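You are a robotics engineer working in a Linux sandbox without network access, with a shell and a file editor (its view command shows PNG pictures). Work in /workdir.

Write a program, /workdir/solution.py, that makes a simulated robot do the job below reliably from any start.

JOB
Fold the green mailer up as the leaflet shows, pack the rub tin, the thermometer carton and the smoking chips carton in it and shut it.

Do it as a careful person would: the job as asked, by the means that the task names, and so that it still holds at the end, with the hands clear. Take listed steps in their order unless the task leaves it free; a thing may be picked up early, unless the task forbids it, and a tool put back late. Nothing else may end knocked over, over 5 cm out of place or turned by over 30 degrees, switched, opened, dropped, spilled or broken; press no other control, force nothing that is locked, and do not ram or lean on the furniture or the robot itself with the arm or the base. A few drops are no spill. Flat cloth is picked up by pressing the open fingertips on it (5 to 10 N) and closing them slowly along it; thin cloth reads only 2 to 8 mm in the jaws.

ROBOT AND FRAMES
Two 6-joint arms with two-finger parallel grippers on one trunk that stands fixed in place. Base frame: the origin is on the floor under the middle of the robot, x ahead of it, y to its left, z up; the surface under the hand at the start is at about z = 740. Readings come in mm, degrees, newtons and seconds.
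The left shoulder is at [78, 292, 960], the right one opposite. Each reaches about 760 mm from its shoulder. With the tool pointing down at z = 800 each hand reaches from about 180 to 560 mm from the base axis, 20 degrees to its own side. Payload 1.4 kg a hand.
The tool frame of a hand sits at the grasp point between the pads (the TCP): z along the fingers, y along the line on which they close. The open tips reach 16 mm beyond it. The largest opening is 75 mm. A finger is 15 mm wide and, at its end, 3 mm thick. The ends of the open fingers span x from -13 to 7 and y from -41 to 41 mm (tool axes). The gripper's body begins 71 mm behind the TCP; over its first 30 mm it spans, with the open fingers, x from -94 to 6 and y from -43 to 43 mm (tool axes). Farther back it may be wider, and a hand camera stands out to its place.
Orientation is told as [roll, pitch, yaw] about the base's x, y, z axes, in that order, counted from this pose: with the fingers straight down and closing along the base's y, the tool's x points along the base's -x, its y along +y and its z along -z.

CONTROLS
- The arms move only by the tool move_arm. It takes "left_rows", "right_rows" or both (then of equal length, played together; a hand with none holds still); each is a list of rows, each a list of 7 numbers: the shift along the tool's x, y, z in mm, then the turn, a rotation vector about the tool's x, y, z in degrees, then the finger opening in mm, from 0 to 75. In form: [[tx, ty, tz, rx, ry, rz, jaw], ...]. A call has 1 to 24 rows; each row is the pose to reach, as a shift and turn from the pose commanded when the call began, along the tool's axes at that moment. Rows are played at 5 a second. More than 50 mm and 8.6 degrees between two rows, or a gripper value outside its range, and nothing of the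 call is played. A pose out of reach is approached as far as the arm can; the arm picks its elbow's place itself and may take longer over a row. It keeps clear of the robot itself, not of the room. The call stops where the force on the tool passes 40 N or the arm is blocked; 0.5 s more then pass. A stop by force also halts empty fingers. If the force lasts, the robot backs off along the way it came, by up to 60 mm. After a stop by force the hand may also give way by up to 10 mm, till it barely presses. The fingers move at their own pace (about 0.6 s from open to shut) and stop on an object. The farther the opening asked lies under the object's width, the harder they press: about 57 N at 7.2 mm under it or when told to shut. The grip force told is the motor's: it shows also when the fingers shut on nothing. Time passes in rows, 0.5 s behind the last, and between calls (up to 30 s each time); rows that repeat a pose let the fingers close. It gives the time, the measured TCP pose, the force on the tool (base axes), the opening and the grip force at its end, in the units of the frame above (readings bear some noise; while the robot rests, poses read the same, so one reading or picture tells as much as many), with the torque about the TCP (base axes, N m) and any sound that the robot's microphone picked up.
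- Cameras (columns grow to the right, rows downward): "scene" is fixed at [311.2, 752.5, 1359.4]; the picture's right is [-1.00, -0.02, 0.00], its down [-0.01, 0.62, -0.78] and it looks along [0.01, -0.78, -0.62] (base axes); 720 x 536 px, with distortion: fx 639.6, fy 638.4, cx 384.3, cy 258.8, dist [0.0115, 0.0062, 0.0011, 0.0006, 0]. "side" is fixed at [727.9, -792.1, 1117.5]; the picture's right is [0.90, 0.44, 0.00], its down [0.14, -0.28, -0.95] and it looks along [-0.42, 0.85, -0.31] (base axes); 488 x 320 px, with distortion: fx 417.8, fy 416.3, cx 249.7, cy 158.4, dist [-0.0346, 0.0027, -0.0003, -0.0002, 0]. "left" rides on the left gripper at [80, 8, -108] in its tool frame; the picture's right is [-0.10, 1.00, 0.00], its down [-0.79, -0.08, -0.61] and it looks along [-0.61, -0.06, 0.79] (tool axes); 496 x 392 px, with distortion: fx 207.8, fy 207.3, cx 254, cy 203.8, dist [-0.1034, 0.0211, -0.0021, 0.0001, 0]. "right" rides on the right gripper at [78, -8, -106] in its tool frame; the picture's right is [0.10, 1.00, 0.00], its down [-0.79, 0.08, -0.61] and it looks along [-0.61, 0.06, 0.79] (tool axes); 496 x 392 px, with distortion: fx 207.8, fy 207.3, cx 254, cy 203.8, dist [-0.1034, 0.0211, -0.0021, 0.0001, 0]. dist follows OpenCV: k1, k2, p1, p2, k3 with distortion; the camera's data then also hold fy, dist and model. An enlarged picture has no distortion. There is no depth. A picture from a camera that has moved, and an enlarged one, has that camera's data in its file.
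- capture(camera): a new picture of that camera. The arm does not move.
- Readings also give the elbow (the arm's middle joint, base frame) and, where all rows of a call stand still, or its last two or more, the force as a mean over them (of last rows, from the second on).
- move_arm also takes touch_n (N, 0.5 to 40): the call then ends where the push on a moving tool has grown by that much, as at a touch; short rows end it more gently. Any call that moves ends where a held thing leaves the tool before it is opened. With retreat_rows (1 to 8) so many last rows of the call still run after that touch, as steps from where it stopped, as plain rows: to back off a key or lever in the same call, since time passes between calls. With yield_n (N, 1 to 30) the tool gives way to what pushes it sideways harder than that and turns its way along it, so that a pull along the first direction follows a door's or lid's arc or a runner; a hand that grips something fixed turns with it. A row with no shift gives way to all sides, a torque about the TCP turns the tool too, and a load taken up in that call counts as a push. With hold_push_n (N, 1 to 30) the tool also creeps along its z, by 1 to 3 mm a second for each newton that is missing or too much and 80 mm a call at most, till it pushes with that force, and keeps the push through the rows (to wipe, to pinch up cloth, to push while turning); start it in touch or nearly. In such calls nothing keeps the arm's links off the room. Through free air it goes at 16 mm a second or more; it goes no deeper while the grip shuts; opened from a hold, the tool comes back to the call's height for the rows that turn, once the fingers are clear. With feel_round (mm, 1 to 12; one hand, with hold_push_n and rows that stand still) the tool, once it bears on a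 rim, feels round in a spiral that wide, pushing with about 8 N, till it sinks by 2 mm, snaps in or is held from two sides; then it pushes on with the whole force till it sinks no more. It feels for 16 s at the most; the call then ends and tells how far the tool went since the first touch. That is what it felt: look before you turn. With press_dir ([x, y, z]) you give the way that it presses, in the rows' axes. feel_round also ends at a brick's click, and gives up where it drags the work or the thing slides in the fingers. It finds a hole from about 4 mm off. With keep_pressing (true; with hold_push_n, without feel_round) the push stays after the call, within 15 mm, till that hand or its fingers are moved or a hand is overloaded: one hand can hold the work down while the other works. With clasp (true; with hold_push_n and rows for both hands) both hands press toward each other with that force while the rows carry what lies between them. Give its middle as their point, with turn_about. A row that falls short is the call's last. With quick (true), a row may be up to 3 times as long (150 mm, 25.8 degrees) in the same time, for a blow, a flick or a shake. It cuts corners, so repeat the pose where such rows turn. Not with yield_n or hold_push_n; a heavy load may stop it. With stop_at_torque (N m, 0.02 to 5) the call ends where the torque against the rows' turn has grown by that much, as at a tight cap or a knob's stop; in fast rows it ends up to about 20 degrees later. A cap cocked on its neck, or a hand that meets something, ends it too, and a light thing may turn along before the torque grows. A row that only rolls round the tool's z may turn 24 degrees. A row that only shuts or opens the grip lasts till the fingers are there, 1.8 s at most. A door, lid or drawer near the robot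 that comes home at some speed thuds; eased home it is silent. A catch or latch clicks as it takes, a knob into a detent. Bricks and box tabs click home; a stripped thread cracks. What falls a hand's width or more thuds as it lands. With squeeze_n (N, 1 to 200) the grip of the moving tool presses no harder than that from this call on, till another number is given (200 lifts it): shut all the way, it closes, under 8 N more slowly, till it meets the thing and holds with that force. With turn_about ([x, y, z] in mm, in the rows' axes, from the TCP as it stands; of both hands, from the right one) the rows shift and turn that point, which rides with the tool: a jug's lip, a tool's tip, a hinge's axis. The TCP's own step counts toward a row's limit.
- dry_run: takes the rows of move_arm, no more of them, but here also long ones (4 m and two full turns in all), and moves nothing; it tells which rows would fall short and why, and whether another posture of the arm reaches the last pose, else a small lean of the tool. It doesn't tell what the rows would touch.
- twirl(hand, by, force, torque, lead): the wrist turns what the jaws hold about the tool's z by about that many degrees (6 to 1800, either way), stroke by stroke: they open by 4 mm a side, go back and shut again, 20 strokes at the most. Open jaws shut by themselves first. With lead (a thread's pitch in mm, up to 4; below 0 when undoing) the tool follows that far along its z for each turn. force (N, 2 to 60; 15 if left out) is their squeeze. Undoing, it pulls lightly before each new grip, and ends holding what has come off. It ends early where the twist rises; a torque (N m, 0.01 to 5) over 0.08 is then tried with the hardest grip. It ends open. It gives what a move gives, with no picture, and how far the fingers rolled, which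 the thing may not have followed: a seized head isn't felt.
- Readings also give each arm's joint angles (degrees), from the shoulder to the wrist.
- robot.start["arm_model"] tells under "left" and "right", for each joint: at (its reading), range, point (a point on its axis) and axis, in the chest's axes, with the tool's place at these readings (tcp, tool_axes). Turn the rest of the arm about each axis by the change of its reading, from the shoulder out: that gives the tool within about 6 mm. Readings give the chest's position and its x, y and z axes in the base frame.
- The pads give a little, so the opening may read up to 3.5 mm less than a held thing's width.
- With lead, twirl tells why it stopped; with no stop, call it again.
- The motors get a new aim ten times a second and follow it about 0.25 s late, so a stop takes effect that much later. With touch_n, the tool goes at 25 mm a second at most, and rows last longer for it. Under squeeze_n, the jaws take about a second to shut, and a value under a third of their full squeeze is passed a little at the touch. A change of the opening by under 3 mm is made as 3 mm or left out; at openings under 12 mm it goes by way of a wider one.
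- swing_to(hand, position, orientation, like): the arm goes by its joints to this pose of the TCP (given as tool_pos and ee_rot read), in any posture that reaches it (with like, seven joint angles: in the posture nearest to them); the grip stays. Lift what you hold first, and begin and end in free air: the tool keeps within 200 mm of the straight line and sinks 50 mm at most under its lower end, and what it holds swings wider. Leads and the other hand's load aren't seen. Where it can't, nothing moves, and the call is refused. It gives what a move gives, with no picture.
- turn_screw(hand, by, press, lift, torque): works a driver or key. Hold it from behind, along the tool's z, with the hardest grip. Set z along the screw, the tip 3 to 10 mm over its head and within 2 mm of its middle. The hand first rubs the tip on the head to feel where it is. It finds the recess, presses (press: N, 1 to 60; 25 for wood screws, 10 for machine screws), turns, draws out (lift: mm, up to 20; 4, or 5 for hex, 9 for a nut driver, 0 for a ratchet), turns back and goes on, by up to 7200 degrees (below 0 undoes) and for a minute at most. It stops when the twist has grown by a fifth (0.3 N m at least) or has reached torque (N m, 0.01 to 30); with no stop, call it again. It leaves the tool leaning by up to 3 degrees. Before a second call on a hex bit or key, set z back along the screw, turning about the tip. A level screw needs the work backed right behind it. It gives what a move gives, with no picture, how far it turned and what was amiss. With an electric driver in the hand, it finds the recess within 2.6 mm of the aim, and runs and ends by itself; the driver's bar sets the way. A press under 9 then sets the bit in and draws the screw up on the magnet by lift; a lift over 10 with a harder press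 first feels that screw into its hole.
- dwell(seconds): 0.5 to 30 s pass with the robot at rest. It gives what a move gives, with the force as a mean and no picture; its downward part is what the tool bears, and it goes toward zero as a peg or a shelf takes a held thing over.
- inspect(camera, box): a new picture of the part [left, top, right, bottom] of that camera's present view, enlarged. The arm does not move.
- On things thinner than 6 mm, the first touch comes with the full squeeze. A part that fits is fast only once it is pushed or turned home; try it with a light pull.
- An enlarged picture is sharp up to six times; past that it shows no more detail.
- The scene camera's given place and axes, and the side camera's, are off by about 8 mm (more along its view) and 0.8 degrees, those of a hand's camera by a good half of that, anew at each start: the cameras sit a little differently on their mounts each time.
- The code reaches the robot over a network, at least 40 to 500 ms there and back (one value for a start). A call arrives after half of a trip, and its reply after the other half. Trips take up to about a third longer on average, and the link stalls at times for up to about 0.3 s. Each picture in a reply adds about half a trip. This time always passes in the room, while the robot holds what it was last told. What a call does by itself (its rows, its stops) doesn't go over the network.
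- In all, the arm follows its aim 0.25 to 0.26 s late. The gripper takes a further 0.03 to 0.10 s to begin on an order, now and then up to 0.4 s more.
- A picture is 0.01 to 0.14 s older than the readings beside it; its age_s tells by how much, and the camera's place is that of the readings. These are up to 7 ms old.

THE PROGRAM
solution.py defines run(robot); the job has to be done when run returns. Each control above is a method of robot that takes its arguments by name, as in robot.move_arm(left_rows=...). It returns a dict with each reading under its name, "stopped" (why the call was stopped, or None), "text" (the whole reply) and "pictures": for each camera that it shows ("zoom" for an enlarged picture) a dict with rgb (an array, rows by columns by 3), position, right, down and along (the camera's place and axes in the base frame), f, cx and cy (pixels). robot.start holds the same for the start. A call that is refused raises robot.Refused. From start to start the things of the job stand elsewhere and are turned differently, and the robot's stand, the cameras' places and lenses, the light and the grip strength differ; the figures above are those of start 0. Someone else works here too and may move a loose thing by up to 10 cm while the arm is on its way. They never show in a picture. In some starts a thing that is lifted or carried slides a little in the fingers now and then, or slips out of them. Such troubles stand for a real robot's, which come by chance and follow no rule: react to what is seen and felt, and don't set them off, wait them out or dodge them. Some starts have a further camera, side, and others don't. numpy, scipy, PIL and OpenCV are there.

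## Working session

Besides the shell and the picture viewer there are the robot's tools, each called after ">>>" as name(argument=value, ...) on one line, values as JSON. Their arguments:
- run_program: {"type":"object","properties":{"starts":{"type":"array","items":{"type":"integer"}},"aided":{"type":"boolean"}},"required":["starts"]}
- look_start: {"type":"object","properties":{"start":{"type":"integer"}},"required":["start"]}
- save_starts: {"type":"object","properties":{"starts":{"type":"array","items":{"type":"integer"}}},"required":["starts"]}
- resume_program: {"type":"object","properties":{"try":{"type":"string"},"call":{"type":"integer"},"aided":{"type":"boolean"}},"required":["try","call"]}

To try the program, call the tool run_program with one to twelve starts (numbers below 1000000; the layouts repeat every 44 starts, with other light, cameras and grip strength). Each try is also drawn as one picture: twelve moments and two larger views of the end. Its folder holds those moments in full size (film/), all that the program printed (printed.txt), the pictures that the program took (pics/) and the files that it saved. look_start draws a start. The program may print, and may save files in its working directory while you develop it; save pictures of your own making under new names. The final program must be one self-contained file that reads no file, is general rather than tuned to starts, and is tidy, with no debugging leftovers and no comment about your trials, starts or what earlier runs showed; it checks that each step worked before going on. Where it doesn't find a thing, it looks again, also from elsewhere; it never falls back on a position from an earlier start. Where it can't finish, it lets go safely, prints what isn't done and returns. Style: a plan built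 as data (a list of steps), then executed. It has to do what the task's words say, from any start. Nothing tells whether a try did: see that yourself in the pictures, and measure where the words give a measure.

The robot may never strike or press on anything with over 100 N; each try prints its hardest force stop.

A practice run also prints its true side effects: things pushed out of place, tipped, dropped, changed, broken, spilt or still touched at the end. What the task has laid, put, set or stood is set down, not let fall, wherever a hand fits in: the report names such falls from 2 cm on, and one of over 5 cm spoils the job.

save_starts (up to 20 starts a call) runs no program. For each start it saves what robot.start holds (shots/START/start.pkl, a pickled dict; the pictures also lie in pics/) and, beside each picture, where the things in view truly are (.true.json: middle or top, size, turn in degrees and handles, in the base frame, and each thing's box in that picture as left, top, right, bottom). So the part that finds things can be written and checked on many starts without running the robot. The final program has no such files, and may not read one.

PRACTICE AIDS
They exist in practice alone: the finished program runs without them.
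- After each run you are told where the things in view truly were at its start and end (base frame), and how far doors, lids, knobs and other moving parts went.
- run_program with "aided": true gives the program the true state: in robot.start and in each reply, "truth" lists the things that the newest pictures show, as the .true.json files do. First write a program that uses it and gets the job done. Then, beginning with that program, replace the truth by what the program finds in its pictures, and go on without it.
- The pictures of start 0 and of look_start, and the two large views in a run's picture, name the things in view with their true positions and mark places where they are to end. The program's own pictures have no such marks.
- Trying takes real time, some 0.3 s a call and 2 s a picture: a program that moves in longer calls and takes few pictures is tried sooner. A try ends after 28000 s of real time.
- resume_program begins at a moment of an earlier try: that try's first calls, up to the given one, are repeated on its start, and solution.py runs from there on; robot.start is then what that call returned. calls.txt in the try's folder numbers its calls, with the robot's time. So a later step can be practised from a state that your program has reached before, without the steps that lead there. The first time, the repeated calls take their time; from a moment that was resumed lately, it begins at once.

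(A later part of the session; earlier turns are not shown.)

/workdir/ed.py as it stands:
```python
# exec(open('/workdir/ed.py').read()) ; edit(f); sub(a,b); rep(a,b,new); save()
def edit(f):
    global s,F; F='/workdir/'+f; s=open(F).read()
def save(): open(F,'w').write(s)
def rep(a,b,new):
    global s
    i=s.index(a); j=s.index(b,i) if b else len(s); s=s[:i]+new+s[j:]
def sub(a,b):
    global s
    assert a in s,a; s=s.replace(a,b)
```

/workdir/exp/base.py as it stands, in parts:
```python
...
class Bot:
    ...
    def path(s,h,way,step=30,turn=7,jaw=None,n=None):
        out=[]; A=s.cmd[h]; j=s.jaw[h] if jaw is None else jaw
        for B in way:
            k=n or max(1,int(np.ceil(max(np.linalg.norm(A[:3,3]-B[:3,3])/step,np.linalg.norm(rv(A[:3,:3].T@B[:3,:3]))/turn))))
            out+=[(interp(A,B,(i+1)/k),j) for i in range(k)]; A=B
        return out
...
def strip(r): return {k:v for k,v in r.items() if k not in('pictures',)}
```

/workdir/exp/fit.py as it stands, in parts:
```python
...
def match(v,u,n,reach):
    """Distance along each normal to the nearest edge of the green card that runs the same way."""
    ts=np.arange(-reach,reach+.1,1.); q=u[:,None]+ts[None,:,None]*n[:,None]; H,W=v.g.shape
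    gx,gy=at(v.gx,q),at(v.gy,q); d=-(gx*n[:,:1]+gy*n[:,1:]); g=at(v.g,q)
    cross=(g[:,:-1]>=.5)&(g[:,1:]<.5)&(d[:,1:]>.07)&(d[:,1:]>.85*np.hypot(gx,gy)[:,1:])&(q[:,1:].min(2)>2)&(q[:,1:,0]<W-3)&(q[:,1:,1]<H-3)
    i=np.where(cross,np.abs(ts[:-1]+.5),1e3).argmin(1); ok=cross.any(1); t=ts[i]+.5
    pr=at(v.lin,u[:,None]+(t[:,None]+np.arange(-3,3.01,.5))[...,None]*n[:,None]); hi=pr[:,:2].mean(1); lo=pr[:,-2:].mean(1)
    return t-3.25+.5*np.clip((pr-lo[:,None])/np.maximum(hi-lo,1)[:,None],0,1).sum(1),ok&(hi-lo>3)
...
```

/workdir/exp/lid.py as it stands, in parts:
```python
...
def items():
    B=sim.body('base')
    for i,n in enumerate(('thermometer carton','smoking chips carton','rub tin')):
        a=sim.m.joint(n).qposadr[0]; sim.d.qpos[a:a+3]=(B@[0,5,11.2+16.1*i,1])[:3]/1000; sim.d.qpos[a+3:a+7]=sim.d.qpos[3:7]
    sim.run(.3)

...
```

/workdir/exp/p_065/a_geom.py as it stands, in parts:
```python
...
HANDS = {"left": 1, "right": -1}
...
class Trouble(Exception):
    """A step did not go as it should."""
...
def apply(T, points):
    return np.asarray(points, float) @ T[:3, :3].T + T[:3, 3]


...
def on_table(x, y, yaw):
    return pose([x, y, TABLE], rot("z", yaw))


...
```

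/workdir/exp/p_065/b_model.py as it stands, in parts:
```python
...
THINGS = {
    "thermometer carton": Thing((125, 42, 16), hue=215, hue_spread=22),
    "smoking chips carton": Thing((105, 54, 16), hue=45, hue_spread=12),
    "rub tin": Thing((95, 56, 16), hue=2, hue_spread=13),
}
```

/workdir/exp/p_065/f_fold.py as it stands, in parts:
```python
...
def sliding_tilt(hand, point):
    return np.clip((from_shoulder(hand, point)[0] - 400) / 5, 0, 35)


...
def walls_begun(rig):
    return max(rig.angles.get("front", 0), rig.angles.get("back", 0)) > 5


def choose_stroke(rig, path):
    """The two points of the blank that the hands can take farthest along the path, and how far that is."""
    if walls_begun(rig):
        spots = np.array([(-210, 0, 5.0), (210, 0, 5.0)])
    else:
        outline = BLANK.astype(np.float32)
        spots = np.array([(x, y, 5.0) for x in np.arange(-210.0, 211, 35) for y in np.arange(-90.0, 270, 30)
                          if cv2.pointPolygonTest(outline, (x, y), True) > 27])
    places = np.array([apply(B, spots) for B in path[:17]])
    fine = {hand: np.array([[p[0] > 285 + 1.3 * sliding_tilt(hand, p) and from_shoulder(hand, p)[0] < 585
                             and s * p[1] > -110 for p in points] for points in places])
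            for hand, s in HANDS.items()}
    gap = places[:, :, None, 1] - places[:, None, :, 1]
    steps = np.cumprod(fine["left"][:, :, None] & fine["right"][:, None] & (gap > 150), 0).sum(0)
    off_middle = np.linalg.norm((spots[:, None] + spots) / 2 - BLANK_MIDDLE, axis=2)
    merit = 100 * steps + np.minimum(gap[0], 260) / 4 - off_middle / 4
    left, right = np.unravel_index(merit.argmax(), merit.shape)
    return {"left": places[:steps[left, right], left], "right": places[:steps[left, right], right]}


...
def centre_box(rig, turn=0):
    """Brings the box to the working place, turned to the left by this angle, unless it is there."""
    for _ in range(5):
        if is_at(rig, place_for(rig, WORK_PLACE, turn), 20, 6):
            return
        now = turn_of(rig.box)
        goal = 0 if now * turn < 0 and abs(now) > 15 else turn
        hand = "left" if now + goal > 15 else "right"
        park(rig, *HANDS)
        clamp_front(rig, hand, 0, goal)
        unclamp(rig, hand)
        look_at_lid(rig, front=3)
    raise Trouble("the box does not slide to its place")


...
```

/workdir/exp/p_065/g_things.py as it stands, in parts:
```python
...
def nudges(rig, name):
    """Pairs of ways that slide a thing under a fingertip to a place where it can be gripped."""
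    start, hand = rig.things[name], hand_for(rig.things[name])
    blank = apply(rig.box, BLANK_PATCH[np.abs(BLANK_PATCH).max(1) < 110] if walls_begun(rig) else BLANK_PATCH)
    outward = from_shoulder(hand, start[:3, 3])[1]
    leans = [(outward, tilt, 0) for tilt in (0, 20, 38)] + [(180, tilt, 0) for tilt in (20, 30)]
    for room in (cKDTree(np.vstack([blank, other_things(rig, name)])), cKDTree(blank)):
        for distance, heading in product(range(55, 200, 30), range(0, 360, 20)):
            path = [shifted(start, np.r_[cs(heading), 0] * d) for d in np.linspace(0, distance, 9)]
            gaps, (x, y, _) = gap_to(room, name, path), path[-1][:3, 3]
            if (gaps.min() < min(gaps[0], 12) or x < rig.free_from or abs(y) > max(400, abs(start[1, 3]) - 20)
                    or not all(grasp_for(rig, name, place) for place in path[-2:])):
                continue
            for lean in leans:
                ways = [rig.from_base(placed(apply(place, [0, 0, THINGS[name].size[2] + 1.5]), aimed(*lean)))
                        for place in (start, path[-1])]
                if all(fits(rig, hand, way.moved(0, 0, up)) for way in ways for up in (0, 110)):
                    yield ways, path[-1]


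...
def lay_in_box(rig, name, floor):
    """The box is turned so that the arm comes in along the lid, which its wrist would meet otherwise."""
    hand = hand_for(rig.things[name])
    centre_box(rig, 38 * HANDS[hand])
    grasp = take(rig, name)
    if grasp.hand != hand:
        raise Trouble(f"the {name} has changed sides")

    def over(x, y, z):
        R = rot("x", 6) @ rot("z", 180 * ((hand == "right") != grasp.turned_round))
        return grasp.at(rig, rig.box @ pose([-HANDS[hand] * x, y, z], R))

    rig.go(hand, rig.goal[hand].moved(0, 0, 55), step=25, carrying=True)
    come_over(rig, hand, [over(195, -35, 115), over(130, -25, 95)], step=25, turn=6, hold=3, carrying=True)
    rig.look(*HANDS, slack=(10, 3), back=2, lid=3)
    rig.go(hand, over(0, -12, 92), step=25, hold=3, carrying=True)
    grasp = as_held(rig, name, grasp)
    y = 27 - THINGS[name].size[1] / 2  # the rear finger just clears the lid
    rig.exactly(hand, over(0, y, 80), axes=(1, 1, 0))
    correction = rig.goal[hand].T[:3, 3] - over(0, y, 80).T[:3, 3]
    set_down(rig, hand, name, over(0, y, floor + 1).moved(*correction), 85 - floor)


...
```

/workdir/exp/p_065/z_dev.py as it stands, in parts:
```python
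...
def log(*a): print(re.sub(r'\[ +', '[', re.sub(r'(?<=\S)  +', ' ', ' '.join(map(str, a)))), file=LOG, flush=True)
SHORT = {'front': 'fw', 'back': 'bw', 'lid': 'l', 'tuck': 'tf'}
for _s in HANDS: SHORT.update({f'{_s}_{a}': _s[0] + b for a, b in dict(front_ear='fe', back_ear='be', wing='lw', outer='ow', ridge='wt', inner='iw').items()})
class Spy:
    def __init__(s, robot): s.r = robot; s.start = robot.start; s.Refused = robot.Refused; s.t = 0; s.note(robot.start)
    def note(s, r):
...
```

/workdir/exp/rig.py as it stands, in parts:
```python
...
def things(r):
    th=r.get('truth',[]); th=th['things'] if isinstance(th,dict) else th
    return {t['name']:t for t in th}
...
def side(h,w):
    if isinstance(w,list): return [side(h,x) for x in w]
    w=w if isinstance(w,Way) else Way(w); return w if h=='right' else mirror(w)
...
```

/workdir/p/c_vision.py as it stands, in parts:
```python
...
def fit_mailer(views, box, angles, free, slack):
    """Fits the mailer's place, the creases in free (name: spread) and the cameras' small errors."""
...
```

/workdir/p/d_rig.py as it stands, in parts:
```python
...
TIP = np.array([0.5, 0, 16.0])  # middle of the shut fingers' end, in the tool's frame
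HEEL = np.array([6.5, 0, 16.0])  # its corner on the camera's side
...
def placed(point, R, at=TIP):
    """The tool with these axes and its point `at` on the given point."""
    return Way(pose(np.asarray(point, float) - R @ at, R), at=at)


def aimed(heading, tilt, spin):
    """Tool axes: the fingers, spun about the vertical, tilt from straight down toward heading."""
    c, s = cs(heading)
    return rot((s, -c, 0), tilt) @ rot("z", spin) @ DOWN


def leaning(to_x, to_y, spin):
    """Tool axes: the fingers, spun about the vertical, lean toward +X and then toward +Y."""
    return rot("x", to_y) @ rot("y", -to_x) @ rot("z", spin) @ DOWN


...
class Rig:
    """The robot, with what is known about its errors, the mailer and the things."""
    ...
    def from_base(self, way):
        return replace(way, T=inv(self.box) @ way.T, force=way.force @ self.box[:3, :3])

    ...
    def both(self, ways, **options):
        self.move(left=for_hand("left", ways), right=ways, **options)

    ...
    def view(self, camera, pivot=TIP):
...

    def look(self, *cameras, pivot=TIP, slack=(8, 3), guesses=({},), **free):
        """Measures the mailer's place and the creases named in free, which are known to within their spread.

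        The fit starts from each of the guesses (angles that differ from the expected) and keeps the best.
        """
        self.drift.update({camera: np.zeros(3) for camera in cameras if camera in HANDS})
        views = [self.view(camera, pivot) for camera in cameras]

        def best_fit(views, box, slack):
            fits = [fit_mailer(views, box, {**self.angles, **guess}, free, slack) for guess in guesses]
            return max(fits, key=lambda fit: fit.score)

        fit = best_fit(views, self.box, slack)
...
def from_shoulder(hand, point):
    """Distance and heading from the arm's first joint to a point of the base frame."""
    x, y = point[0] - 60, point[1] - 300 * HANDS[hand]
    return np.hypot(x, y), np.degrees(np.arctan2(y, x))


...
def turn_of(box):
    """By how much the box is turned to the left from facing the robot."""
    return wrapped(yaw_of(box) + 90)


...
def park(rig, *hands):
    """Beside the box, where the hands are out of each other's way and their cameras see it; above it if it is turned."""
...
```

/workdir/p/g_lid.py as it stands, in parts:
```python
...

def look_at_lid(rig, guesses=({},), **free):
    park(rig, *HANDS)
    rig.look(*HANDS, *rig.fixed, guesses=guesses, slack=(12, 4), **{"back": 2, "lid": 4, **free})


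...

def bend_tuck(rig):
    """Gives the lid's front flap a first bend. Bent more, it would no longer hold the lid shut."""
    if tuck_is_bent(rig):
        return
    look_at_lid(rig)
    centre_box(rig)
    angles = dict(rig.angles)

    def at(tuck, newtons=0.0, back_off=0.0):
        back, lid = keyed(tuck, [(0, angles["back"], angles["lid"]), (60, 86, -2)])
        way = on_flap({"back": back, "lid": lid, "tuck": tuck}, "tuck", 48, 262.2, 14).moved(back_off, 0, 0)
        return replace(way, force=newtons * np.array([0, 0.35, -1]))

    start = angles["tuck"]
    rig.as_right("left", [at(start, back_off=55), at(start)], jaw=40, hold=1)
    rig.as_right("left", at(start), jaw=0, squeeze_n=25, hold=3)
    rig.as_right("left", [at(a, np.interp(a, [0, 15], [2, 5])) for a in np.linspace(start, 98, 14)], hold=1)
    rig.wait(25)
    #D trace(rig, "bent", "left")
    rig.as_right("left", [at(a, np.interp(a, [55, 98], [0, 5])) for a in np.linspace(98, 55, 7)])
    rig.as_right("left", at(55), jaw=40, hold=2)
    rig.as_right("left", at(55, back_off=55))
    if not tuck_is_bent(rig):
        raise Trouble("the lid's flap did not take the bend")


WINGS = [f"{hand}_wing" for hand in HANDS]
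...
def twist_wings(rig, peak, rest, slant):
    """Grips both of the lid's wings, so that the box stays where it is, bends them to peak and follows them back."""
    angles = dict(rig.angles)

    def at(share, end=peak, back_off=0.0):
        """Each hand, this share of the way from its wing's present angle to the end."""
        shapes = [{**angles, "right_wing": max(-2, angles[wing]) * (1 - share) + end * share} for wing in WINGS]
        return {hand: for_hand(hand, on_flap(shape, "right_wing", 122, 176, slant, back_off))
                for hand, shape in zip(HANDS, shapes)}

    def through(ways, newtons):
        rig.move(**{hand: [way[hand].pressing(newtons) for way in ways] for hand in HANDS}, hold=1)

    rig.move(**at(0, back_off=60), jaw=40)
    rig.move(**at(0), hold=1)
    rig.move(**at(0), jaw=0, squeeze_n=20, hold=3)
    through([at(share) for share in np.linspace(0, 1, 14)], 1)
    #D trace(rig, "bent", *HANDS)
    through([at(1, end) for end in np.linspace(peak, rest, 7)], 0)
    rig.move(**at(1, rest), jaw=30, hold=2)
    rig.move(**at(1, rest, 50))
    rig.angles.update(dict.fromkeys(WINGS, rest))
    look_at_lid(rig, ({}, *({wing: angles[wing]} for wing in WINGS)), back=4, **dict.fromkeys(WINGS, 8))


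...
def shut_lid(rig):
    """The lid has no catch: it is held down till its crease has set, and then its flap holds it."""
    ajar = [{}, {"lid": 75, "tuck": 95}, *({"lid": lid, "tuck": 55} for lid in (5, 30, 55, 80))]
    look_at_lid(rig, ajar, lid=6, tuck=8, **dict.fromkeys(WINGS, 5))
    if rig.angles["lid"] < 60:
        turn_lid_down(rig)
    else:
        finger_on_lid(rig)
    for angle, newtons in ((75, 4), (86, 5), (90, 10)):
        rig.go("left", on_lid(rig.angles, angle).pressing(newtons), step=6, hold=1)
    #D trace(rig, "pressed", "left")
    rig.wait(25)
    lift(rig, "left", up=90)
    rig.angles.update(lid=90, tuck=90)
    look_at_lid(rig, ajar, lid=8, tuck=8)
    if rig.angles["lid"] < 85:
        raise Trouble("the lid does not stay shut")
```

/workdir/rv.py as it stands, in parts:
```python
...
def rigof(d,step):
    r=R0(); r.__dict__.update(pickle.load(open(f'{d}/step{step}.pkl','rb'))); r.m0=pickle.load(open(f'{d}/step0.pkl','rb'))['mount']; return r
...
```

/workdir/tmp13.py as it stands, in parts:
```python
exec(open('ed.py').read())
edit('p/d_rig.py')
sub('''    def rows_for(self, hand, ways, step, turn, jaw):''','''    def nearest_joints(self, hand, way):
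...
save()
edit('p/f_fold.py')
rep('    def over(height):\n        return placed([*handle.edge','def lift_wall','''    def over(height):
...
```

```bash
cd /workdir && cp -r p exp/p_066 && python3 - <<'E'
exec(open('/workdir/ed.py').read())
edit('p/f_fold.py')
sub('''    fine = {hand: np.array([[p[0] > 285 + 1.3 * sliding_tilt(hand, p) and from_shoulder(hand, p)[0] < 585
                             and s * p[1] > -110 for p in points] for points in places])
            for hand, s in HANDS.items()}
''','''    fine = {hand: np.array([[can_slide_at(rig, hand, point) for point in points] for points in places])
            for hand in HANDS}
''')
sub('''def choose_stroke(rig, path):''','''def can_slide_at(rig, hand, point):
    """The hand keeps off the robot's shelf, within its reach and out of the other one's side."""
    nearest = 212 if walls_begun(rig) else 285 + 1.3 * sliding_tilt(hand, point)
    return point[0] > nearest and from_shoulder(hand, point)[0] < 585 and HANDS[hand] * point[1] > -110


def choose_stroke(rig, path):''')
save()

edit('p/d_rig.py')
sub('''    def look(self, *cameras, pivot=TIP, slack=(8, 3), guesses=({},), **free):
        """Measures the mailer's place and the creases named in free, which are known to within their spread.

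        The fit starts from each of the guesses (angles that differ from the expected) and keeps the best.
        """''','''    def look(self, *cameras, pivot=TIP, slack=(8, 3), guesses=({},), earlier=(), **free):
        """Measures the mailer's place and the creases named in free, which are known to within their spread.

        The fit starts from each of the guesses (angles that differ from the expected) and keeps the best.
        It also uses the earlier views, if any are given.
        """''')
sub('''            fits = [fit_mailer(views, box, {**self.angles, **guess}, free, slack) for guess in guesses]''',
'''            fits = [fit_mailer([*views, *earlier], box, {**self.angles, **guess}, free, slack) for guess in guesses]''')
save()

edit('p/g_lid.py')
rep('def look_at_lid(','def bend_tuck(','''def look_at_box(rig, guesses=({},), **free):
    """Once the sides have locked, they keep the back wall upright."""
    park(rig, *HANDS)
    rig.angles["back"] = 90
    rig.look(*HANDS, *rig.fixed, guesses=guesses, slack=(12, 4), **{"lid": 4, **free})


def look_at_lid(rig, guesses, **free):
    """Parked fingers hide the top of the lid, so the hands first tilt to look at that."""
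    park(rig, *HANDS)
    tilted = []
    if abs(turn_of(rig.box)) < 15:
        rig.both(placed([185, -40, 220], leaning(-52, 24, 160), HEEL), jaw=75, hold=4)
        tilted = [rig.view(hand) for hand in HANDS]
    look_at_box(rig, guesses, earlier=tilted, **free)


def tuck_is_bent(rig):
    look_at_lid(rig, [{"tuck": angle} for angle in (0, 25, 52)], tuck=8)
    return rig.angles["tuck"] > 38


''')
sub('''        return
    look_at_lid(rig)
    centre_box(rig)
    angles = dict(rig.angles)
''','''        return
    centre_box(rig)
    angles = dict(rig.angles)
''')
sub('''    """Grips both of the lid's wings, so that the box stays where it is, bends them to peak and follows them back."""
''','''    """Grips both of the lid's wings, so that the box stays where it is, bends them to peak and follows them back.

    Gives the shapes that the wings may have afterwards.
    """
''')
rep('''    look_at_lid(rig, ({}, *({wing: angles[wing]} for wing in WINGS)), back=4''','''        centre_box(rig)
        rig.both(astride_wing''','''    return [{}] + [{wing: angles[wing]} for wing in WINGS]


def spread_wings(rig):
    """Bends the wings a little backward, out of the way of the sides that are to swing up past them."""
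    def look(guesses):
        park(rig, *HANDS)
        rig.look(*HANDS, *rig.fixed, guesses=guesses, slack=(12, 4), back=4, lid=4, **dict.fromkeys(WINGS, 7))

    look([{}])
    look(twist_wings(rig, -26, -6, 45))
    if max(rig.angles[wing] for wing in WINGS) > 3:
        raise Trouble("a wing stays in the way of the sides")


def least_wing_bend(rig, guesses):
    look_at_lid(rig, guesses, tuck=3, **dict.fromkeys(WINGS, 8))
    return min(rig.angles[wing] for wing in WINGS)


def start_wings(rig):
    if least_wing_bend(rig, [{}, dict.fromkeys(WINGS, 45)]) < 28:
        centre_box(rig)
        if least_wing_bend(rig, twist_wings(rig, 91, 45, 18)) < 28:
            raise Trouble("a wing did not take the bend")


def finish_wings(rig):
    """Squeezes both wings over onto the lid; they spring back to a right angle."""
    for seconds in (3, 15, 30, None):
        start = least_wing_bend(rig, [{}, dict.fromkeys(WINGS, 45), dict.fromkeys(WINGS, 85)])
        if start > 76:
            return
        if seconds is None:
            raise Trouble("the wings do not stay in")
''')
sub('''    look_at_lid(rig, ajar, lid=8, tuck=8)''','''    look_at_box(rig, ajar, lid=8, tuck=8)''')
save()

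edit('p/f_fold.py'); sub('look_at_lid(rig, front=3)','look_at_box(rig, front=3)'); save()
edit('p/g_things.py'); sub('look_at_lid(rig)','look_at_box(rig)')
sub("rig.look(*HANDS, slack=(10, 3), back=2, lid=3)","rig.look(*HANDS, slack=(10, 3), lid=3)")
sub('''    leans = [(outward, tilt, 0) for tilt in (0, 20, 38)] + [(180, tilt, 0) for tilt in (20, 30)]
''','''    leans = [(outward, tilt, 0) for tilt in (0, 20, 38)] + [(180, tilt, 0) for tilt in (20, 30)] + [(outward, 47, 0)]
    length, _, height = THINGS[name].size
    spots = [(x, 0, height + 1.5) for x in (0, 22 - length / 2, length / 2 - 22)]
''')
sub('''            for lean in leans:
                ways = [rig.from_base(placed(apply(place, [0, 0, THINGS[name].size[2] + 1.5]), aimed(*lean)))
                        for place in (start, path[-1])]
''','''            for spot, lean in product(spots, leans):
                ways = [rig.from_base(placed(apply(place, spot), aimed(*lean))) for place in (start, path[-1])]
''')
save()
E
cat > tmp41.py <<'E'
from rv import *
r=rigof('runs/066_start17',19); rig=Rig.__new__(Rig); rig.__dict__.update(dict(held=None),**r.__dict__)
n='smoking chips carton'; print(rig.free_to)
for x in (660,700,720,740,760,780):
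    o=[]
    for y,yaw in ((320,0),(320,90),(200,45),(420,-159)):
        rig.things[n]=on_table(x,y,yaw); t=time.time(); w,e=next(nudges(rig,n),(None,None))
        o.append((None if w is None else (int(np.degrees(np.arccos(-w[0].T[2,2]))),[int(v) for v in e[:2,3]]),round(time.time()-t,1)))
    print(x,o)
E
python3 tmp41.py
```

```text
769.5822412826953
660 [((38, [650, 374]), 0.0), ((38, [551, 359]), 0.1), ((38, [617, 235]), 0.0), ((38, [617, 384]), 0.0)]
700 [((38, [657, 355]), 0.0), ((38, [535, 379]), 0.1), ((47, [611, 273]), 0.1), ((47, [620, 390]), 0.0)]
720 [((47, [654, 374]), 0.0), (None, 0.3), ((47, [611, 239]), 0.1), ((47, [640, 390]), 0.0)]
740 [((47, [655, 320]), 0.0), (None, 0.2), ((47, [603, 249]), 0.1), ((47, [631, 380]), 0.0)]
760 [((47, [651, 359]), 0.1), (None, 0.2), (None, 0.3), ((47, [623, 370]), 0.1)]
780 [(None, 0.3), (None, 0.2), (None, 0.2), (None, 0.2)]
```

```bash
cd /workdir && cat build.py | head -30; ./build.py dev from=066_start7:7
```

```text
#!/usr/bin/env python3
# build.py final | dev [until=N] [from=RUNDIR:STEP] [extra.py]   (prints the call number to resume from)
import sys,re,glob,base64,py_compile
a=sys.argv[1:]; s=''.join(open(f).read() for f in sorted(glob.glob('/workdir/p/[a-h]_*.py')))
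if a[0]=='final': s=re.sub(r'(?m)^ *#D.*\n','',s)
else:
    s=re.sub(r'(?m)^( *)#D ?',r'\1',s)+open('/workdir/p/z_dev.py').read()
    for x in a[1:]:
        if x.startswith('until='): s+=f'UNTIL={x[6:]}\n'
        elif x.startswith('first='): s+=f'FIRST={x[6:]}\n'
        elif x.startswith('from='):
            d,k=x[5:].split(':'); d=glob.glob(f'/workdir/runs/{d}')[0]; s+=f"STATE={base64.b64encode(open(f'{d}/step{k}.pkl','rb').read())!r}\n"
            t=float(re.search(rf'(?m)^## {k} .* t=([\d.]+)',open(d+'/log.txt').read())[1])
            print('resume',d.split('/')[-1],'call',[l.split()[0] for l in open(d+'/calls.txt') if len(l.split())>1 and re.match(r'[\d.]+$',l.split()[1]) and abs(float(l.split()[1])-t)<.051])
        else: s+=open(x).read()
open('/workdir/solution.py','w').write(s); py_compile.compile('/workdir/solution.py',doraise=True); print(len(s.split('\n')),'lines')
resume 066_start7 call ['159']
2361 lines
```

>>> resume_program(try="066_start7", call=159, aided=true)

```text
start 7: the program ran to its end; ended at 1145 s after 457 calls; force stops 0; side effects: none; picture: runs/067_start7/film.png
truly, at the start (base frame, mm): green mailer middle [278.0, -39.0, 741.0], turned -107.0 degrees; rub tin middle [231.0, 351.0, 748.0], turned 131.0 degrees; green mailer inside top [282.0, -40.0, 743.0], turned -107.0 degrees; thermometer carton middle [441.0, -298.0, 748.0], turned -89.0 degrees; smoking chips carton middle [493.0, 213.0, 748.0], turned 136.0 degrees; green mailer back wall middle [361.0, -65.0, 741.0], turned to -0.0 degrees (shut 90.0, open 0.0); green mailer right back ear middle [326.0, -172.0, 741.0], turned to 0.0 degrees (shut 90.0, open 0.0); green mailer right outer wall middle [239.0, -162.0, 741.0], turned to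 -0.0 degrees (shut 90.0, open 0.0); green mailer lid middle [443.0, -91.0, 741.0], turned to -0.0 degrees (shut 90.0, open 0.0); green mailer right lid wing middle [409.0, -193.0, 741.0], turned to 0.0 degrees (shut 90.0, open 0.0); green mailer right wall top middle [228.0, -199.0, 741.0], turned to -0.0 degrees (shut 90.0, open 0.0); green mailer front wall middle [195.0, -13.0, 741.0], turned to 0.0 degrees (shut 90.0, open 0.0); green mailer left back ear middle [393.0, 43.0, 741.0], turned to 0.0 degrees (shut 90.0, open 0.0); green mailer right front ear middle [163.0, -121.0, 741.0], turned to -0.0 degrees (shut 90.0, open 0.0); green mailer left outer wall middle [317.0, 84.0, 741.0], turned to -0.0 degrees (shut 90.0, open 0.0); green mailer right inner wall middle [216.0, -235.0, 741.0], turned to -0.0 degrees (shut 90.0, open 0.0)
truly, at the end (base frame, mm): green mailer middle [434.0, 4.0, 741.0], turned -88.0 degrees; rub tin middle [231.0, 351.0, 748.0], turned 131.0 degrees; green mailer inside top [438.0, 4.0, 743.0], turned -88.0 degrees; thermometer carton middle [391.0, -394.0, 748.0], turned -178.0 degrees; smoking chips carton middle [343.0, 387.0, 748.0], turned 92.0 degrees; green mailer right lid wing middle [491.0, -102.0, 862.0], turned to -6.1 degrees (shut 90.0, open 0.0); green mailer left lid wing middle [483.0, 114.0, 862.0], turned to -5.6 degrees (shut 90.0, open 0.0); green mailer right inner wall middle [438.0, -103.0, 819.0], turned to 71.2 degrees (shut 90.0, open 0.0); green mailer right wall top middle [439.0, -134.0, 801.0], turned to 31.4 degrees (shut 90.0, open 0.0); green mailer tuck flap middle [485.0, 6.0, 944.0], turned to -1.3 degrees (shut 90.0, open 0.0); green mailer right outer wall middle [438.0, -111.0, 769.0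], turned to 51.4 degrees (shut 90.0, open 0.0); green mailer right front ear middle [409.0, -87.0, 775.0], turned to 88.3 degrees (shut 90.0, open 0.0); green mailer lid middle [484.0, 6.0, 862.0], turned to -0.3 degrees (shut 90.0, open 0.0); green mailer left front ear middle [401.0, 94.0, 775.0], turned to 87.6 degrees (shut 90.0, open 0.0); green mailer right back ear middle [466.0, -85.0, 775.0], turned to 89.0 degrees (shut 90.0, open 0.0); green mailer left back ear middle [458.0, 95.0, 775.0], turned to 89.6 degrees (shut 90.0, open 0.0)
truly, parts that move: green mailer back wall turns from 90 (shut) to 0 (open) degrees: -0 at the start, -0 to 155.9 on the way, 90.4 at the end; green mailer right back ear turns from 90 (shut) to 0 (open) degrees: 0 at the start, -58.8 to 172 on the way, 89 at the end; green mailer right outer wall turns from 90 (shut) to 0 (open) degrees: -0 at the start, -4.6 to 90.4 on the way, 51.4 at the end; green mailer lid turns from 90 (shut) to 0 (open) degrees: -0 at the start, -0.3 to 10.4 on the way, -0.3 at the end; green mailer right lid wing turns from 90 (shut) to 0 (open) degrees: 0 at the start, -24.6 to 30.1 on the way, -6.1 at the end; green mailer right wall top turns from 90 (shut) to 0 (open) degrees: -0 at the start, -0.1 to 98.8 on the way, 31.4 at the end; green mailer front wall turns from 90 (shut) to 0 (open) degrees: 0 at the start, -0.1 to 163.3 on the way, 90.2 at the end; green mailer left back ear turns from 90 (shut) to 0 (open) degrees: 0 at the start, -58.8 to 166.5 on the way, 89.6 at the end
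```

```bash
cd /workdir && cut -c1-200 runs/067_start7/log.txt | awk '/^## 13 /,0' | tail -70; cut -c1-140 runs/067_start7/log.txt | head -12
```

```text
## 13 fold the right ears in t=629.1 {}
  look lr 731/51 e 2,-6,-1 d 1,0,1 0,0,0 fw=99 bw=89 l=-1 {}
  look r 319/4 e 2,-7,-1 d 0,0,-1 bw=88 l=-1 rbe=-34 rfe=-45 {x=433 y=8 fw=90}
  ear r 58,51,28 e 5,2,-1 F 1,-1,1 w0 {rbe=172 bw=77}
  ear r 57,-45,19 e 4,-2,0 F 3,1,1 w0 {rfe=161 rbe=93}
  look r 286/8 e 2,-4,-1 d 0,0,-1 bw=79 l=-1 rbe=86!93 rfe=85 {rfe=88}
## 14 fold the left ears in t=692.0 {}
  look lr 567/33 e 2,-5,-1 d 0,0,2 0,0,-1 fw=90 bw=79 l=-1 {}
  look l 311/10 e 2,-5,-1 d 0,0,3 bw=79 l=-1 lbe=-33 lfe=-45 {x=435}
  ear l -58,55,30 e -5,6,1 F -1,-1,1 w0 {lbe=166 bw=63}
  ear l -58,-46,20 e -4,-3,0 F -3,0,1 w0 {lfe=160 lbe=90 bw=69}
  look l 241/15 e 2,-6,-2 d 0,0,2 bw=70 l=-1 lbe=86!90 lfe=86 {lfe=88}
## 15 roll the right side over t=752.5 {}
  look lrs 989/37 e 3,-7,-2 d 1,0,3 -1,0,-1 -1,0,0 fw=88 bw=69 l=1 {}
  nudged r 63,37,196 e 11,33,5 F 1,8,0 w0 {x=427 y=3 yaw=-92 tf=-5 bw=93}
  look lrs 826/14 e 3,-5,-2 d 0,0,2 1,0,-1 -1,1,-2 fw=90 bw=92 l=2 {x=431 y=7 yaw=-88 tf=-1}
  look r 251/2 e 2,-5,-1 d 0,0,-1 fw=90 bw=92 row=0 rwt=0 riw=0 {}
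  tipped r 269,1,15 e 4,1,3 F 0,2,0 w0 {tilt=8 low=8}
  roll 3 r 123,-6,125 e -4,-1,3 F 0,2,0 w14 {x=433 y=9 tilt=0 rwt=8 riw=7 row=69 low=1}
  roll 7 r 43,-8,59 e 2,-3,-3 F 0,2,0 w54 {rwt=99 riw=14 row=90 rfe=90 bw=91}
  roll 10 r 80,-7,26 e -6,-2,7 F 0,2,0 w13 {rwt=69 riw=109 rfe=92 rbe=92}
  seat 12 r 79,-8,25 e -1,-1,0 F 3,0,13 w9 {riw=112 rfe=90 rbe=90}
  seat 20 r 80,-11,23 e 0,-4,-3 F 4,-1,21 w9 {}
  seat 25 r 82,-15,18 e 2,-8,-8 F 4,-1,25 w9 {}
  TROUBLE the right side did not lock {y=6 rwt=50 riw=65 row=52 rfe=88}
  tilted left 2 -194,-38,271
## 15r roll the right side over t=872.1 {}
  look lrs 717/17 e 2,-5,-2 d 1,1,2 0,-1,0 -1,1,-1 fw=91 bw=90 l=3 row=51 rwt=52 riw=63 {}
  look lrs 766/18 e 3,-5,-2 d 1,1,1 0,-1,1 -1,1,-1 fw=90 bw=90 l=3 {}
  look r 163/6 e 3,-4,-1 d 0,0,0 fw=89 bw=90 row=51 rwt=52 riw=63 {}
  roll 8 r 57,2,64 e 3,7,27 F 1,-1,0 w48 {x=436 y=8 yaw=-86 rwt=2 riw=115 row=83 rbe=119 l=-0}
  roll 9 r 61,4,62 e -10,9,38 F 1,-1,0 w48 {x=438 row=84}
  roll 10 r 69,6,61 e -16,11,42 F 1,-1,0 w48 {rwt=4 rbe=115}
  seat 12 r 69,4,60 e 0,-2,-1 F 1,-1,11 w47 {rwt=16 riw=106 rbe=111}
  seat 20 r 82,-24,34 e 13,-30,-27 F 2,-1,16 w10 {rwt=63 riw=117 row=90 rfe=90 rbe=90}
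  seat 25 r 83,-26,33 e 13,-31,-28 F 1,0,20 w10 {}
  TROUBLE the right side did not lock {rwt=31 riw=71 row=51 rfe=88}
  tilted left 2 -193,-38,272
## 15rr roll the right side over t=964.4 {}
  look lrs 680/29 e 3,-5,-1 d 0,0,2 0,-1,0 -1,1,-1 fw=90 bw=90 l=3 row=52 rwt=38!31 riw=68 {}
  look lrs 739/24 e 2,-4,-1 d 0,0,1 0,-1,1 -1,1,-2 fw=90 bw=89 l=4!-0 {}
  look r 188/4 e 1,-5,-1 d 0,0,0 fw=90 bw=89 row=52 rwt=37!31 riw=68 {x=432 y=5 yaw=-88}
  roll 8 r 55,-14,32 e 4,-9,-8 F 0,-2,0 w41 {rwt=50 riw=98 row=88}
  roll 9 r 72,-14,18 e 3,-9,-7 F 0,-2,0 w26 {rwt=60 riw=108 row=89}
  roll 10 r 85,-10,16 e -1,-5,-3 F 0,-2,0 w13 {rwt=65 riw=115 rfe=90}
  seat 12 r 83,-14,11 e -1,-3,-5 F 2,-1,10 w11 {}
  seat 20 r 83,-15,8 e -2,-5,-8 F 2,1,17 w10 {}
  seat 25 r 84,-18,5 e 0,-8,-11 F 2,0,22 w10 {rwt=67 riw=112}
  TROUBLE the right side did not lock {rwt=31 riw=71 row=51 rfe=88}
  tilted left 2 -192,-41,269
## 15rrr roll the right side over t=1055.4 {}
  look lrs 761/19 e 2,-5,-2 d 0,1,1 0,-1,0 -1,0,-1 fw=89 bw=89 l=3 row=52 rwt=37!31 riw=68 {}
  look lrs 747/18 e 3,-5,-1 d 1,1,1 -1,-1,2 -1,0,-1 fw=90 bw=89 l=2 {}
  look r 137/5 e 4,-4,-1 d 0,0,1 fw=90 bw=90 row=52 rwt=37!31 riw=68 {y=3}
  roll 8 r 56,-15,31 e 5,-10,-10 F 0,0,0 w42 {rwt=51 riw=98 row=88}
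  roll 9 r 71,-16,17 e 3,-11,-8 F 0,0,0 w27 {rwt=60 riw=108 row=89}
  roll 10 r 86,-13,15 e 0,-8,-4 F 0,0,0 w14 {rwt=64 riw=115 rfe=90}
  seat 12 r 84,-14,11 e -2,-1,-4 F 1,1,9 w12 {}
  seat 20 r 83,-17,6 e -2,-4,-9 F 2,2,17 w11 {rwt=67 riw=113}
  seat 25 r 85,-20,4 e -1,-7,-11 F 3,1,21 w10 {}
  STOP right hand out of reach, approached as far as the arm can: row 1 (row 1: the arm can't take that pose from this posture; short by 0.0 mm and 3.0 degrees)
  settle right 7.4 3.3
  TROUBLE the right side did not lock {x=434 rwt=31 riw=71 row=51 rfe=88}
  tilted left 2 -193,-39,270
FAILED roll the right side over {x=434 y=4 yaw=-88 rwt=31 riw=71 row=51 rfe=88 lfe=88 rlw=-6 rbe=89 lbe=90 llw=-6 bw=90 fw=90}
## 7 slide the blank on t=253.2 {x=267 yaw=-91 rlw=12 the=391,-394,748,-178,0 smo=343,387,748,92,0 rub=231,351,748,131,0}
  look lrs 1091/44 e 3,-2,-1 d 0,-1,4 0,0,0 0,0,0 bw=52 {}
  drag 7/6 0 5,5 l -218,73,9 e -2,3,4 F -1,0,0 w0 r 207,84,7 e 3,-2,2 F 0,1,0 w0 {x=325 y=2}
  look lrs 1206/79 e 0,-5,-1 d 2,1,3 0,0,0 -3,-1,0 bw=47 {}
  drag 3/2 0 5,4 l -213,18,8 e -1,0,3 F 0,0,-1 w0 r 209,28,7 e 2,1,2 F 0,-1,-1 w0 {x=341 y=5 yaw=-89}
  look lrs 1255/102 e -1,-6,-2 d 2,0,3 0,0,0 -4,0,1 bw=47 {}
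## 8 stand the back wall up t=292.3 {}
  look lrs 1277/64 e 3,-4,-2 d 0,0,3 0,0,-1 -1,0,0 fw=0 bw=48 l=0 {}
  look rs 552/4 e 3,-3,-1 d 0,-1,-1 -1,1,0 bw=48 l=-0 tf=1 {bw=47}
  swung r 47,-62,159 e -1,8,4 F 0,-2,0 w0 {l=6 bw=125}
  bear 155 a=154 f=17.5 r 44,-30,33 e 5,-9,-8 F 0,5,12 w0 {rbe=-53 lbe=-53 l=8 bw=156}
  look rs 616/13 e 2,-5,-2 d 0,0,0 0,0,0 l=-1 fw=0 bw=96!154 lbe=-45!-33 rbe=-34 {rbe=-33 lbe=-33 l=2}
```

```bash
cd /workdir && cat > seats.py <<'E'
import re,glob,sys
for f in sorted(glob.glob(f'runs/{sys.argv[1]}_start*/log.txt')):
    T={}; row=None
    for l in open(f):
        m=re.search(r'\{(.*)\}',l)
        if m:
            for kv in m[1].split():
                k,v=kv.split('='); T[k]=v
        if l.startswith('## '):
            if row: print(row)
            row=None
            if 'roll the' in l: s=l.split()[4][0]; row=f.split('/')[1].replace('_start',':')+' '+l.split()[1]
        elif row:
            st=f"{T.get(s+'wt')}/{T.get(s+'iw')}"
            m=re.match(r'  (roll 10|seat \S+|shift \S+) [lr] (\S+) e (\S+) F \S+ w(\d+)',l)
            if m: x,y,z=m[2].split(','); row+=f" |{m[1].split()[0][0]}{m[1].split()[1]} {x.strip('-')},{z} w{m[4]} {st}"+(f" b{T.get('bw')}" if m[1]=='roll 10' else '')
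            if 'click' in l: row+=' *'
    if row: print(row)
E
python3 seats.py '06[4-7]'
```

```text
064:0 15 |r10 78,26 w16 71/103 b91 |s12 79,12 w12 69/109 |s20 81,9 w10 77/103 |s25 82,8 w9 79/101
064:0 15r * |r10 85,19 w12 79/101 b91 |r10 85,19 w12 79/101 b91 |r10 85,19 w12 79/101 b91 |s12 84,12 w12 79/101
064:0 16 |r10 79,26 w15 70/104 b91 |s12 83,15 w10 79/101 * |s20 84,14 w10 79/101
064:12 15 |r10 81,28 w15 71/103 b91 * |s12 83,26 w10 80/101
064:12 16 |r10 78,26 w14 69/106 b91 * |s12 80,20 w10 80/100
064:23 15 |r10 83,27 w12 69/110 b90 * |s12 84,24 w12 80/101
064:23 16 |r10 80,25 w12 69/109 b90 * |s12 81,19 w10 80/100
064:24 15 |r10 78,29 w15 70/104 b91 |s12 79,22 w13 70/108 * |s20 81,18 w10 80/100
064:24 16 |r10 78,30 w20 82/84 b91 |s12 79,29 w20 80/87 * |s20 86,18 w10 80/100
064:39 15 |r10 81,28 w14 69/106 b91 |s12 81,19 w14 69/108 * |s20 83,14 w10 80/100
064:39 16 |r10 80,25 w14 69/107 b91 * |s12 80,22 w10 80/100
065:11 15 |r10 78,26 w14 69/106 b91 * |s12 80,13 w10 81/100
065:11 16 |r10 81,25 w13 69/109 b91 |s12 81,24 w10 69/111 * |s20 82,22 w10 80/100
065:2 15 |r10 76,29 w20 81/86 b91 |s12 79,26 w15 70/104 * |s20 82,22 w10 80/100
065:2 16 |r10 74,27 w23 90/73 b91 |s12 74,26 w23 87/77 |s20 76,25 w20 80/88 * |s25 84,18 w9 80/100
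065:24 15 |r10 78,26 w14 69/106 b91 |s12 79,13 w12 69/109 * |s20 81,10 w10 80/101
065:24 16 |r10 79,25 w15 70/105 b91 * |s12 82,17 w10 80/101
065:35 15 |r10 79,26 w14 69/107 b91 |s12 80,24 w10 76/105 * |s20 81,16 w10 80/100
065:35 16 |r10 78,25 w15 71/103 b91 * |s12 80,25 w10 80/100
065:39 15 |r10 79,26 w14 69/107 b91 |s12 79,24 w10 76/104 * |s20 79,15 w10 80/101
065:39 16 |r10 80,25 w13 69/109 b91 * |s12 79,22 w10 80/100
065:6 15 |r10 80,29 w16 72/100 b91 |s12 82,29 w10 68/112 |s20 85,27 w9 68/112 |s25 88,22 w9 68/112
065:6 15r |r10 89,21 w14 72/109 b91 |r10 89,21 w14 72/107 b91 |r10 89,21 w14 72/107 b91 * |s12 90,17 w13 80/101
065:6 16 |r10 76,25 w15 70/103 b91 |s12 77,16 w13 69/108 * |s20 78,13 w10 80/100
066:1 15 |r10 80,26 w15 69/106 b91 |s12 82,16 w11 76/104 * |s20 83,14 w10 80/101
066:1 16 |r10 75,26 w15 70/104 b91 |s12 76,15 w9 79/102 |s20 75,13 w9 79/102 * |s25 75,12 w9 79/102
066:17 15 |r10 79,24 w14 69/106 b91 |s12 79,23 w10 73/106 |s20 79,20 w10 73/106 |s25 80,17 w10 79/102
066:17 15r * |r10 86,18 w14 81/100 b91 |r10 85,18 w14 81/100 b91 |r10 85,18 w14 81/100 b91 |s12 84,10 w11 81/100
066:17 16 |r10 79,25 w14 69/107 b91 *
066:17 16r
066:18 15 |r10 79,26 w15 70/105 b90 * |s12 80,18 w10 80/100
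066:18 16 |r10 80,26 w14 69/107 b90 * |s12 81,20 w10 80/100
066:19 15 |r10 77,26 w15 70/104 b91 |s12 78,24 w10 77/104 * |s20 79,21 w10 80/101
066:19 16 |r10 77,28 w14 69/107 b91 |s12 78,27 w10 74/107 |s20 80,26 w10 74/105 * |s25 83,21 w10 80/100
066:3 15 |r10 81,26 w14 69/107 b91 |s12 82,19 w10 79/101 |s20 82,17 w10 79/101 * |s25 83,15 w10 79/101
066:3 16 * |r10 82,16 w14 81/99 b91 |s12 77,12 w10 81/99
066:4 15 |r10 78,27 w15 70/104 b91 |s12 81,25 w10 70/111 |s20 81,24 w9 70/111 |s25 84,18 w9 70/111
066:4 15r |r10 85,19 w14 69/109 b91 |r10 85,19 w14 69/109 b91 |r10 85,19 w14 69/109 b91 |s12 85,17 w11 74/106 |s20 86,15 w10 80/101 * |s25 88,10 w10 80/101
066:4 16 |r10 75,26 w21 82/85 b91 |s12 78,21 w14 69/106 * |s20 82,17 w10 80/100
066:5 15 |r10 78,26 w15 70/105 b91 |s12 78,17 w13 70/108 |s20 80,15 w10 72/108 |s25 82,12 w10 75/105
066:5 15r |r10 85,20 w13 75/105 b91 |r10 85,20 w13 75/105 b91 |r10 85,20 w13 75/105 b91 * |s12 83,16 w12 80/101
066:5 16 |r10 78,25 w15 70/103 b91 |s12 80,16 w10 72/108 * |s20 82,12 w10 80/100
067:7 15 |r10 80,26 w13 69/109 b91 |s12 79,25 w9 69/112 |s20 80,23 w9 69/112 |s25 82,18 w9 69/112
067:7 15r |r10 69,61 w48 4/115 b91 |s12 69,60 w47 16/106 |s20 82,34 w10 63/117 |s25 83,33 w10 63/117
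067:7 15rr |r10 85,16 w13 65/115 b91 |s12 83,11 w11 65/115 |s20 83,8 w10 65/115 |s25 84,5 w10 67/112
067:7 15rrr |r10 86,15 w14 64/115 b91 |s12 84,11 w12 64/115 |s20 83,6 w11 67/113 |s25 85,4 w10 67/113
```

```bash
cd /workdir && grep -n -i "plate\|root\|housing\|finger\|pad" loc*.py sim*.py 2>/dev/null | cut -c1-260 | head -20
```

```text
sim.py:37:            if i==3: s+=f'<geom name="{c}housing" type="cylinder" fromto=".04 0 -.074 .105 0 -.074" size=".037" {col} {ct}/>'
sim.py:41:        s+=f'<geom name="{c}plate" type="box" pos="-.0445 0 -.0715" size=".0505 .042 .0115" {dark}/><geom name="{c}wrist" type="capsule" fromto="-.044 0 -.11 -.044 0 -.175" size=".032" {dark}/>'
sim.py:45:            s+=''.join(f'<geom name="{c}{["tip","mid","root"][i]}{"-+"[sg>0]}" type="mesh" mesh="f{sg}{i}" {dark} priority="2" condim="4" friction="{P["muf"]} .003 .0001"/>' for i in range(3))+'</body>'
```

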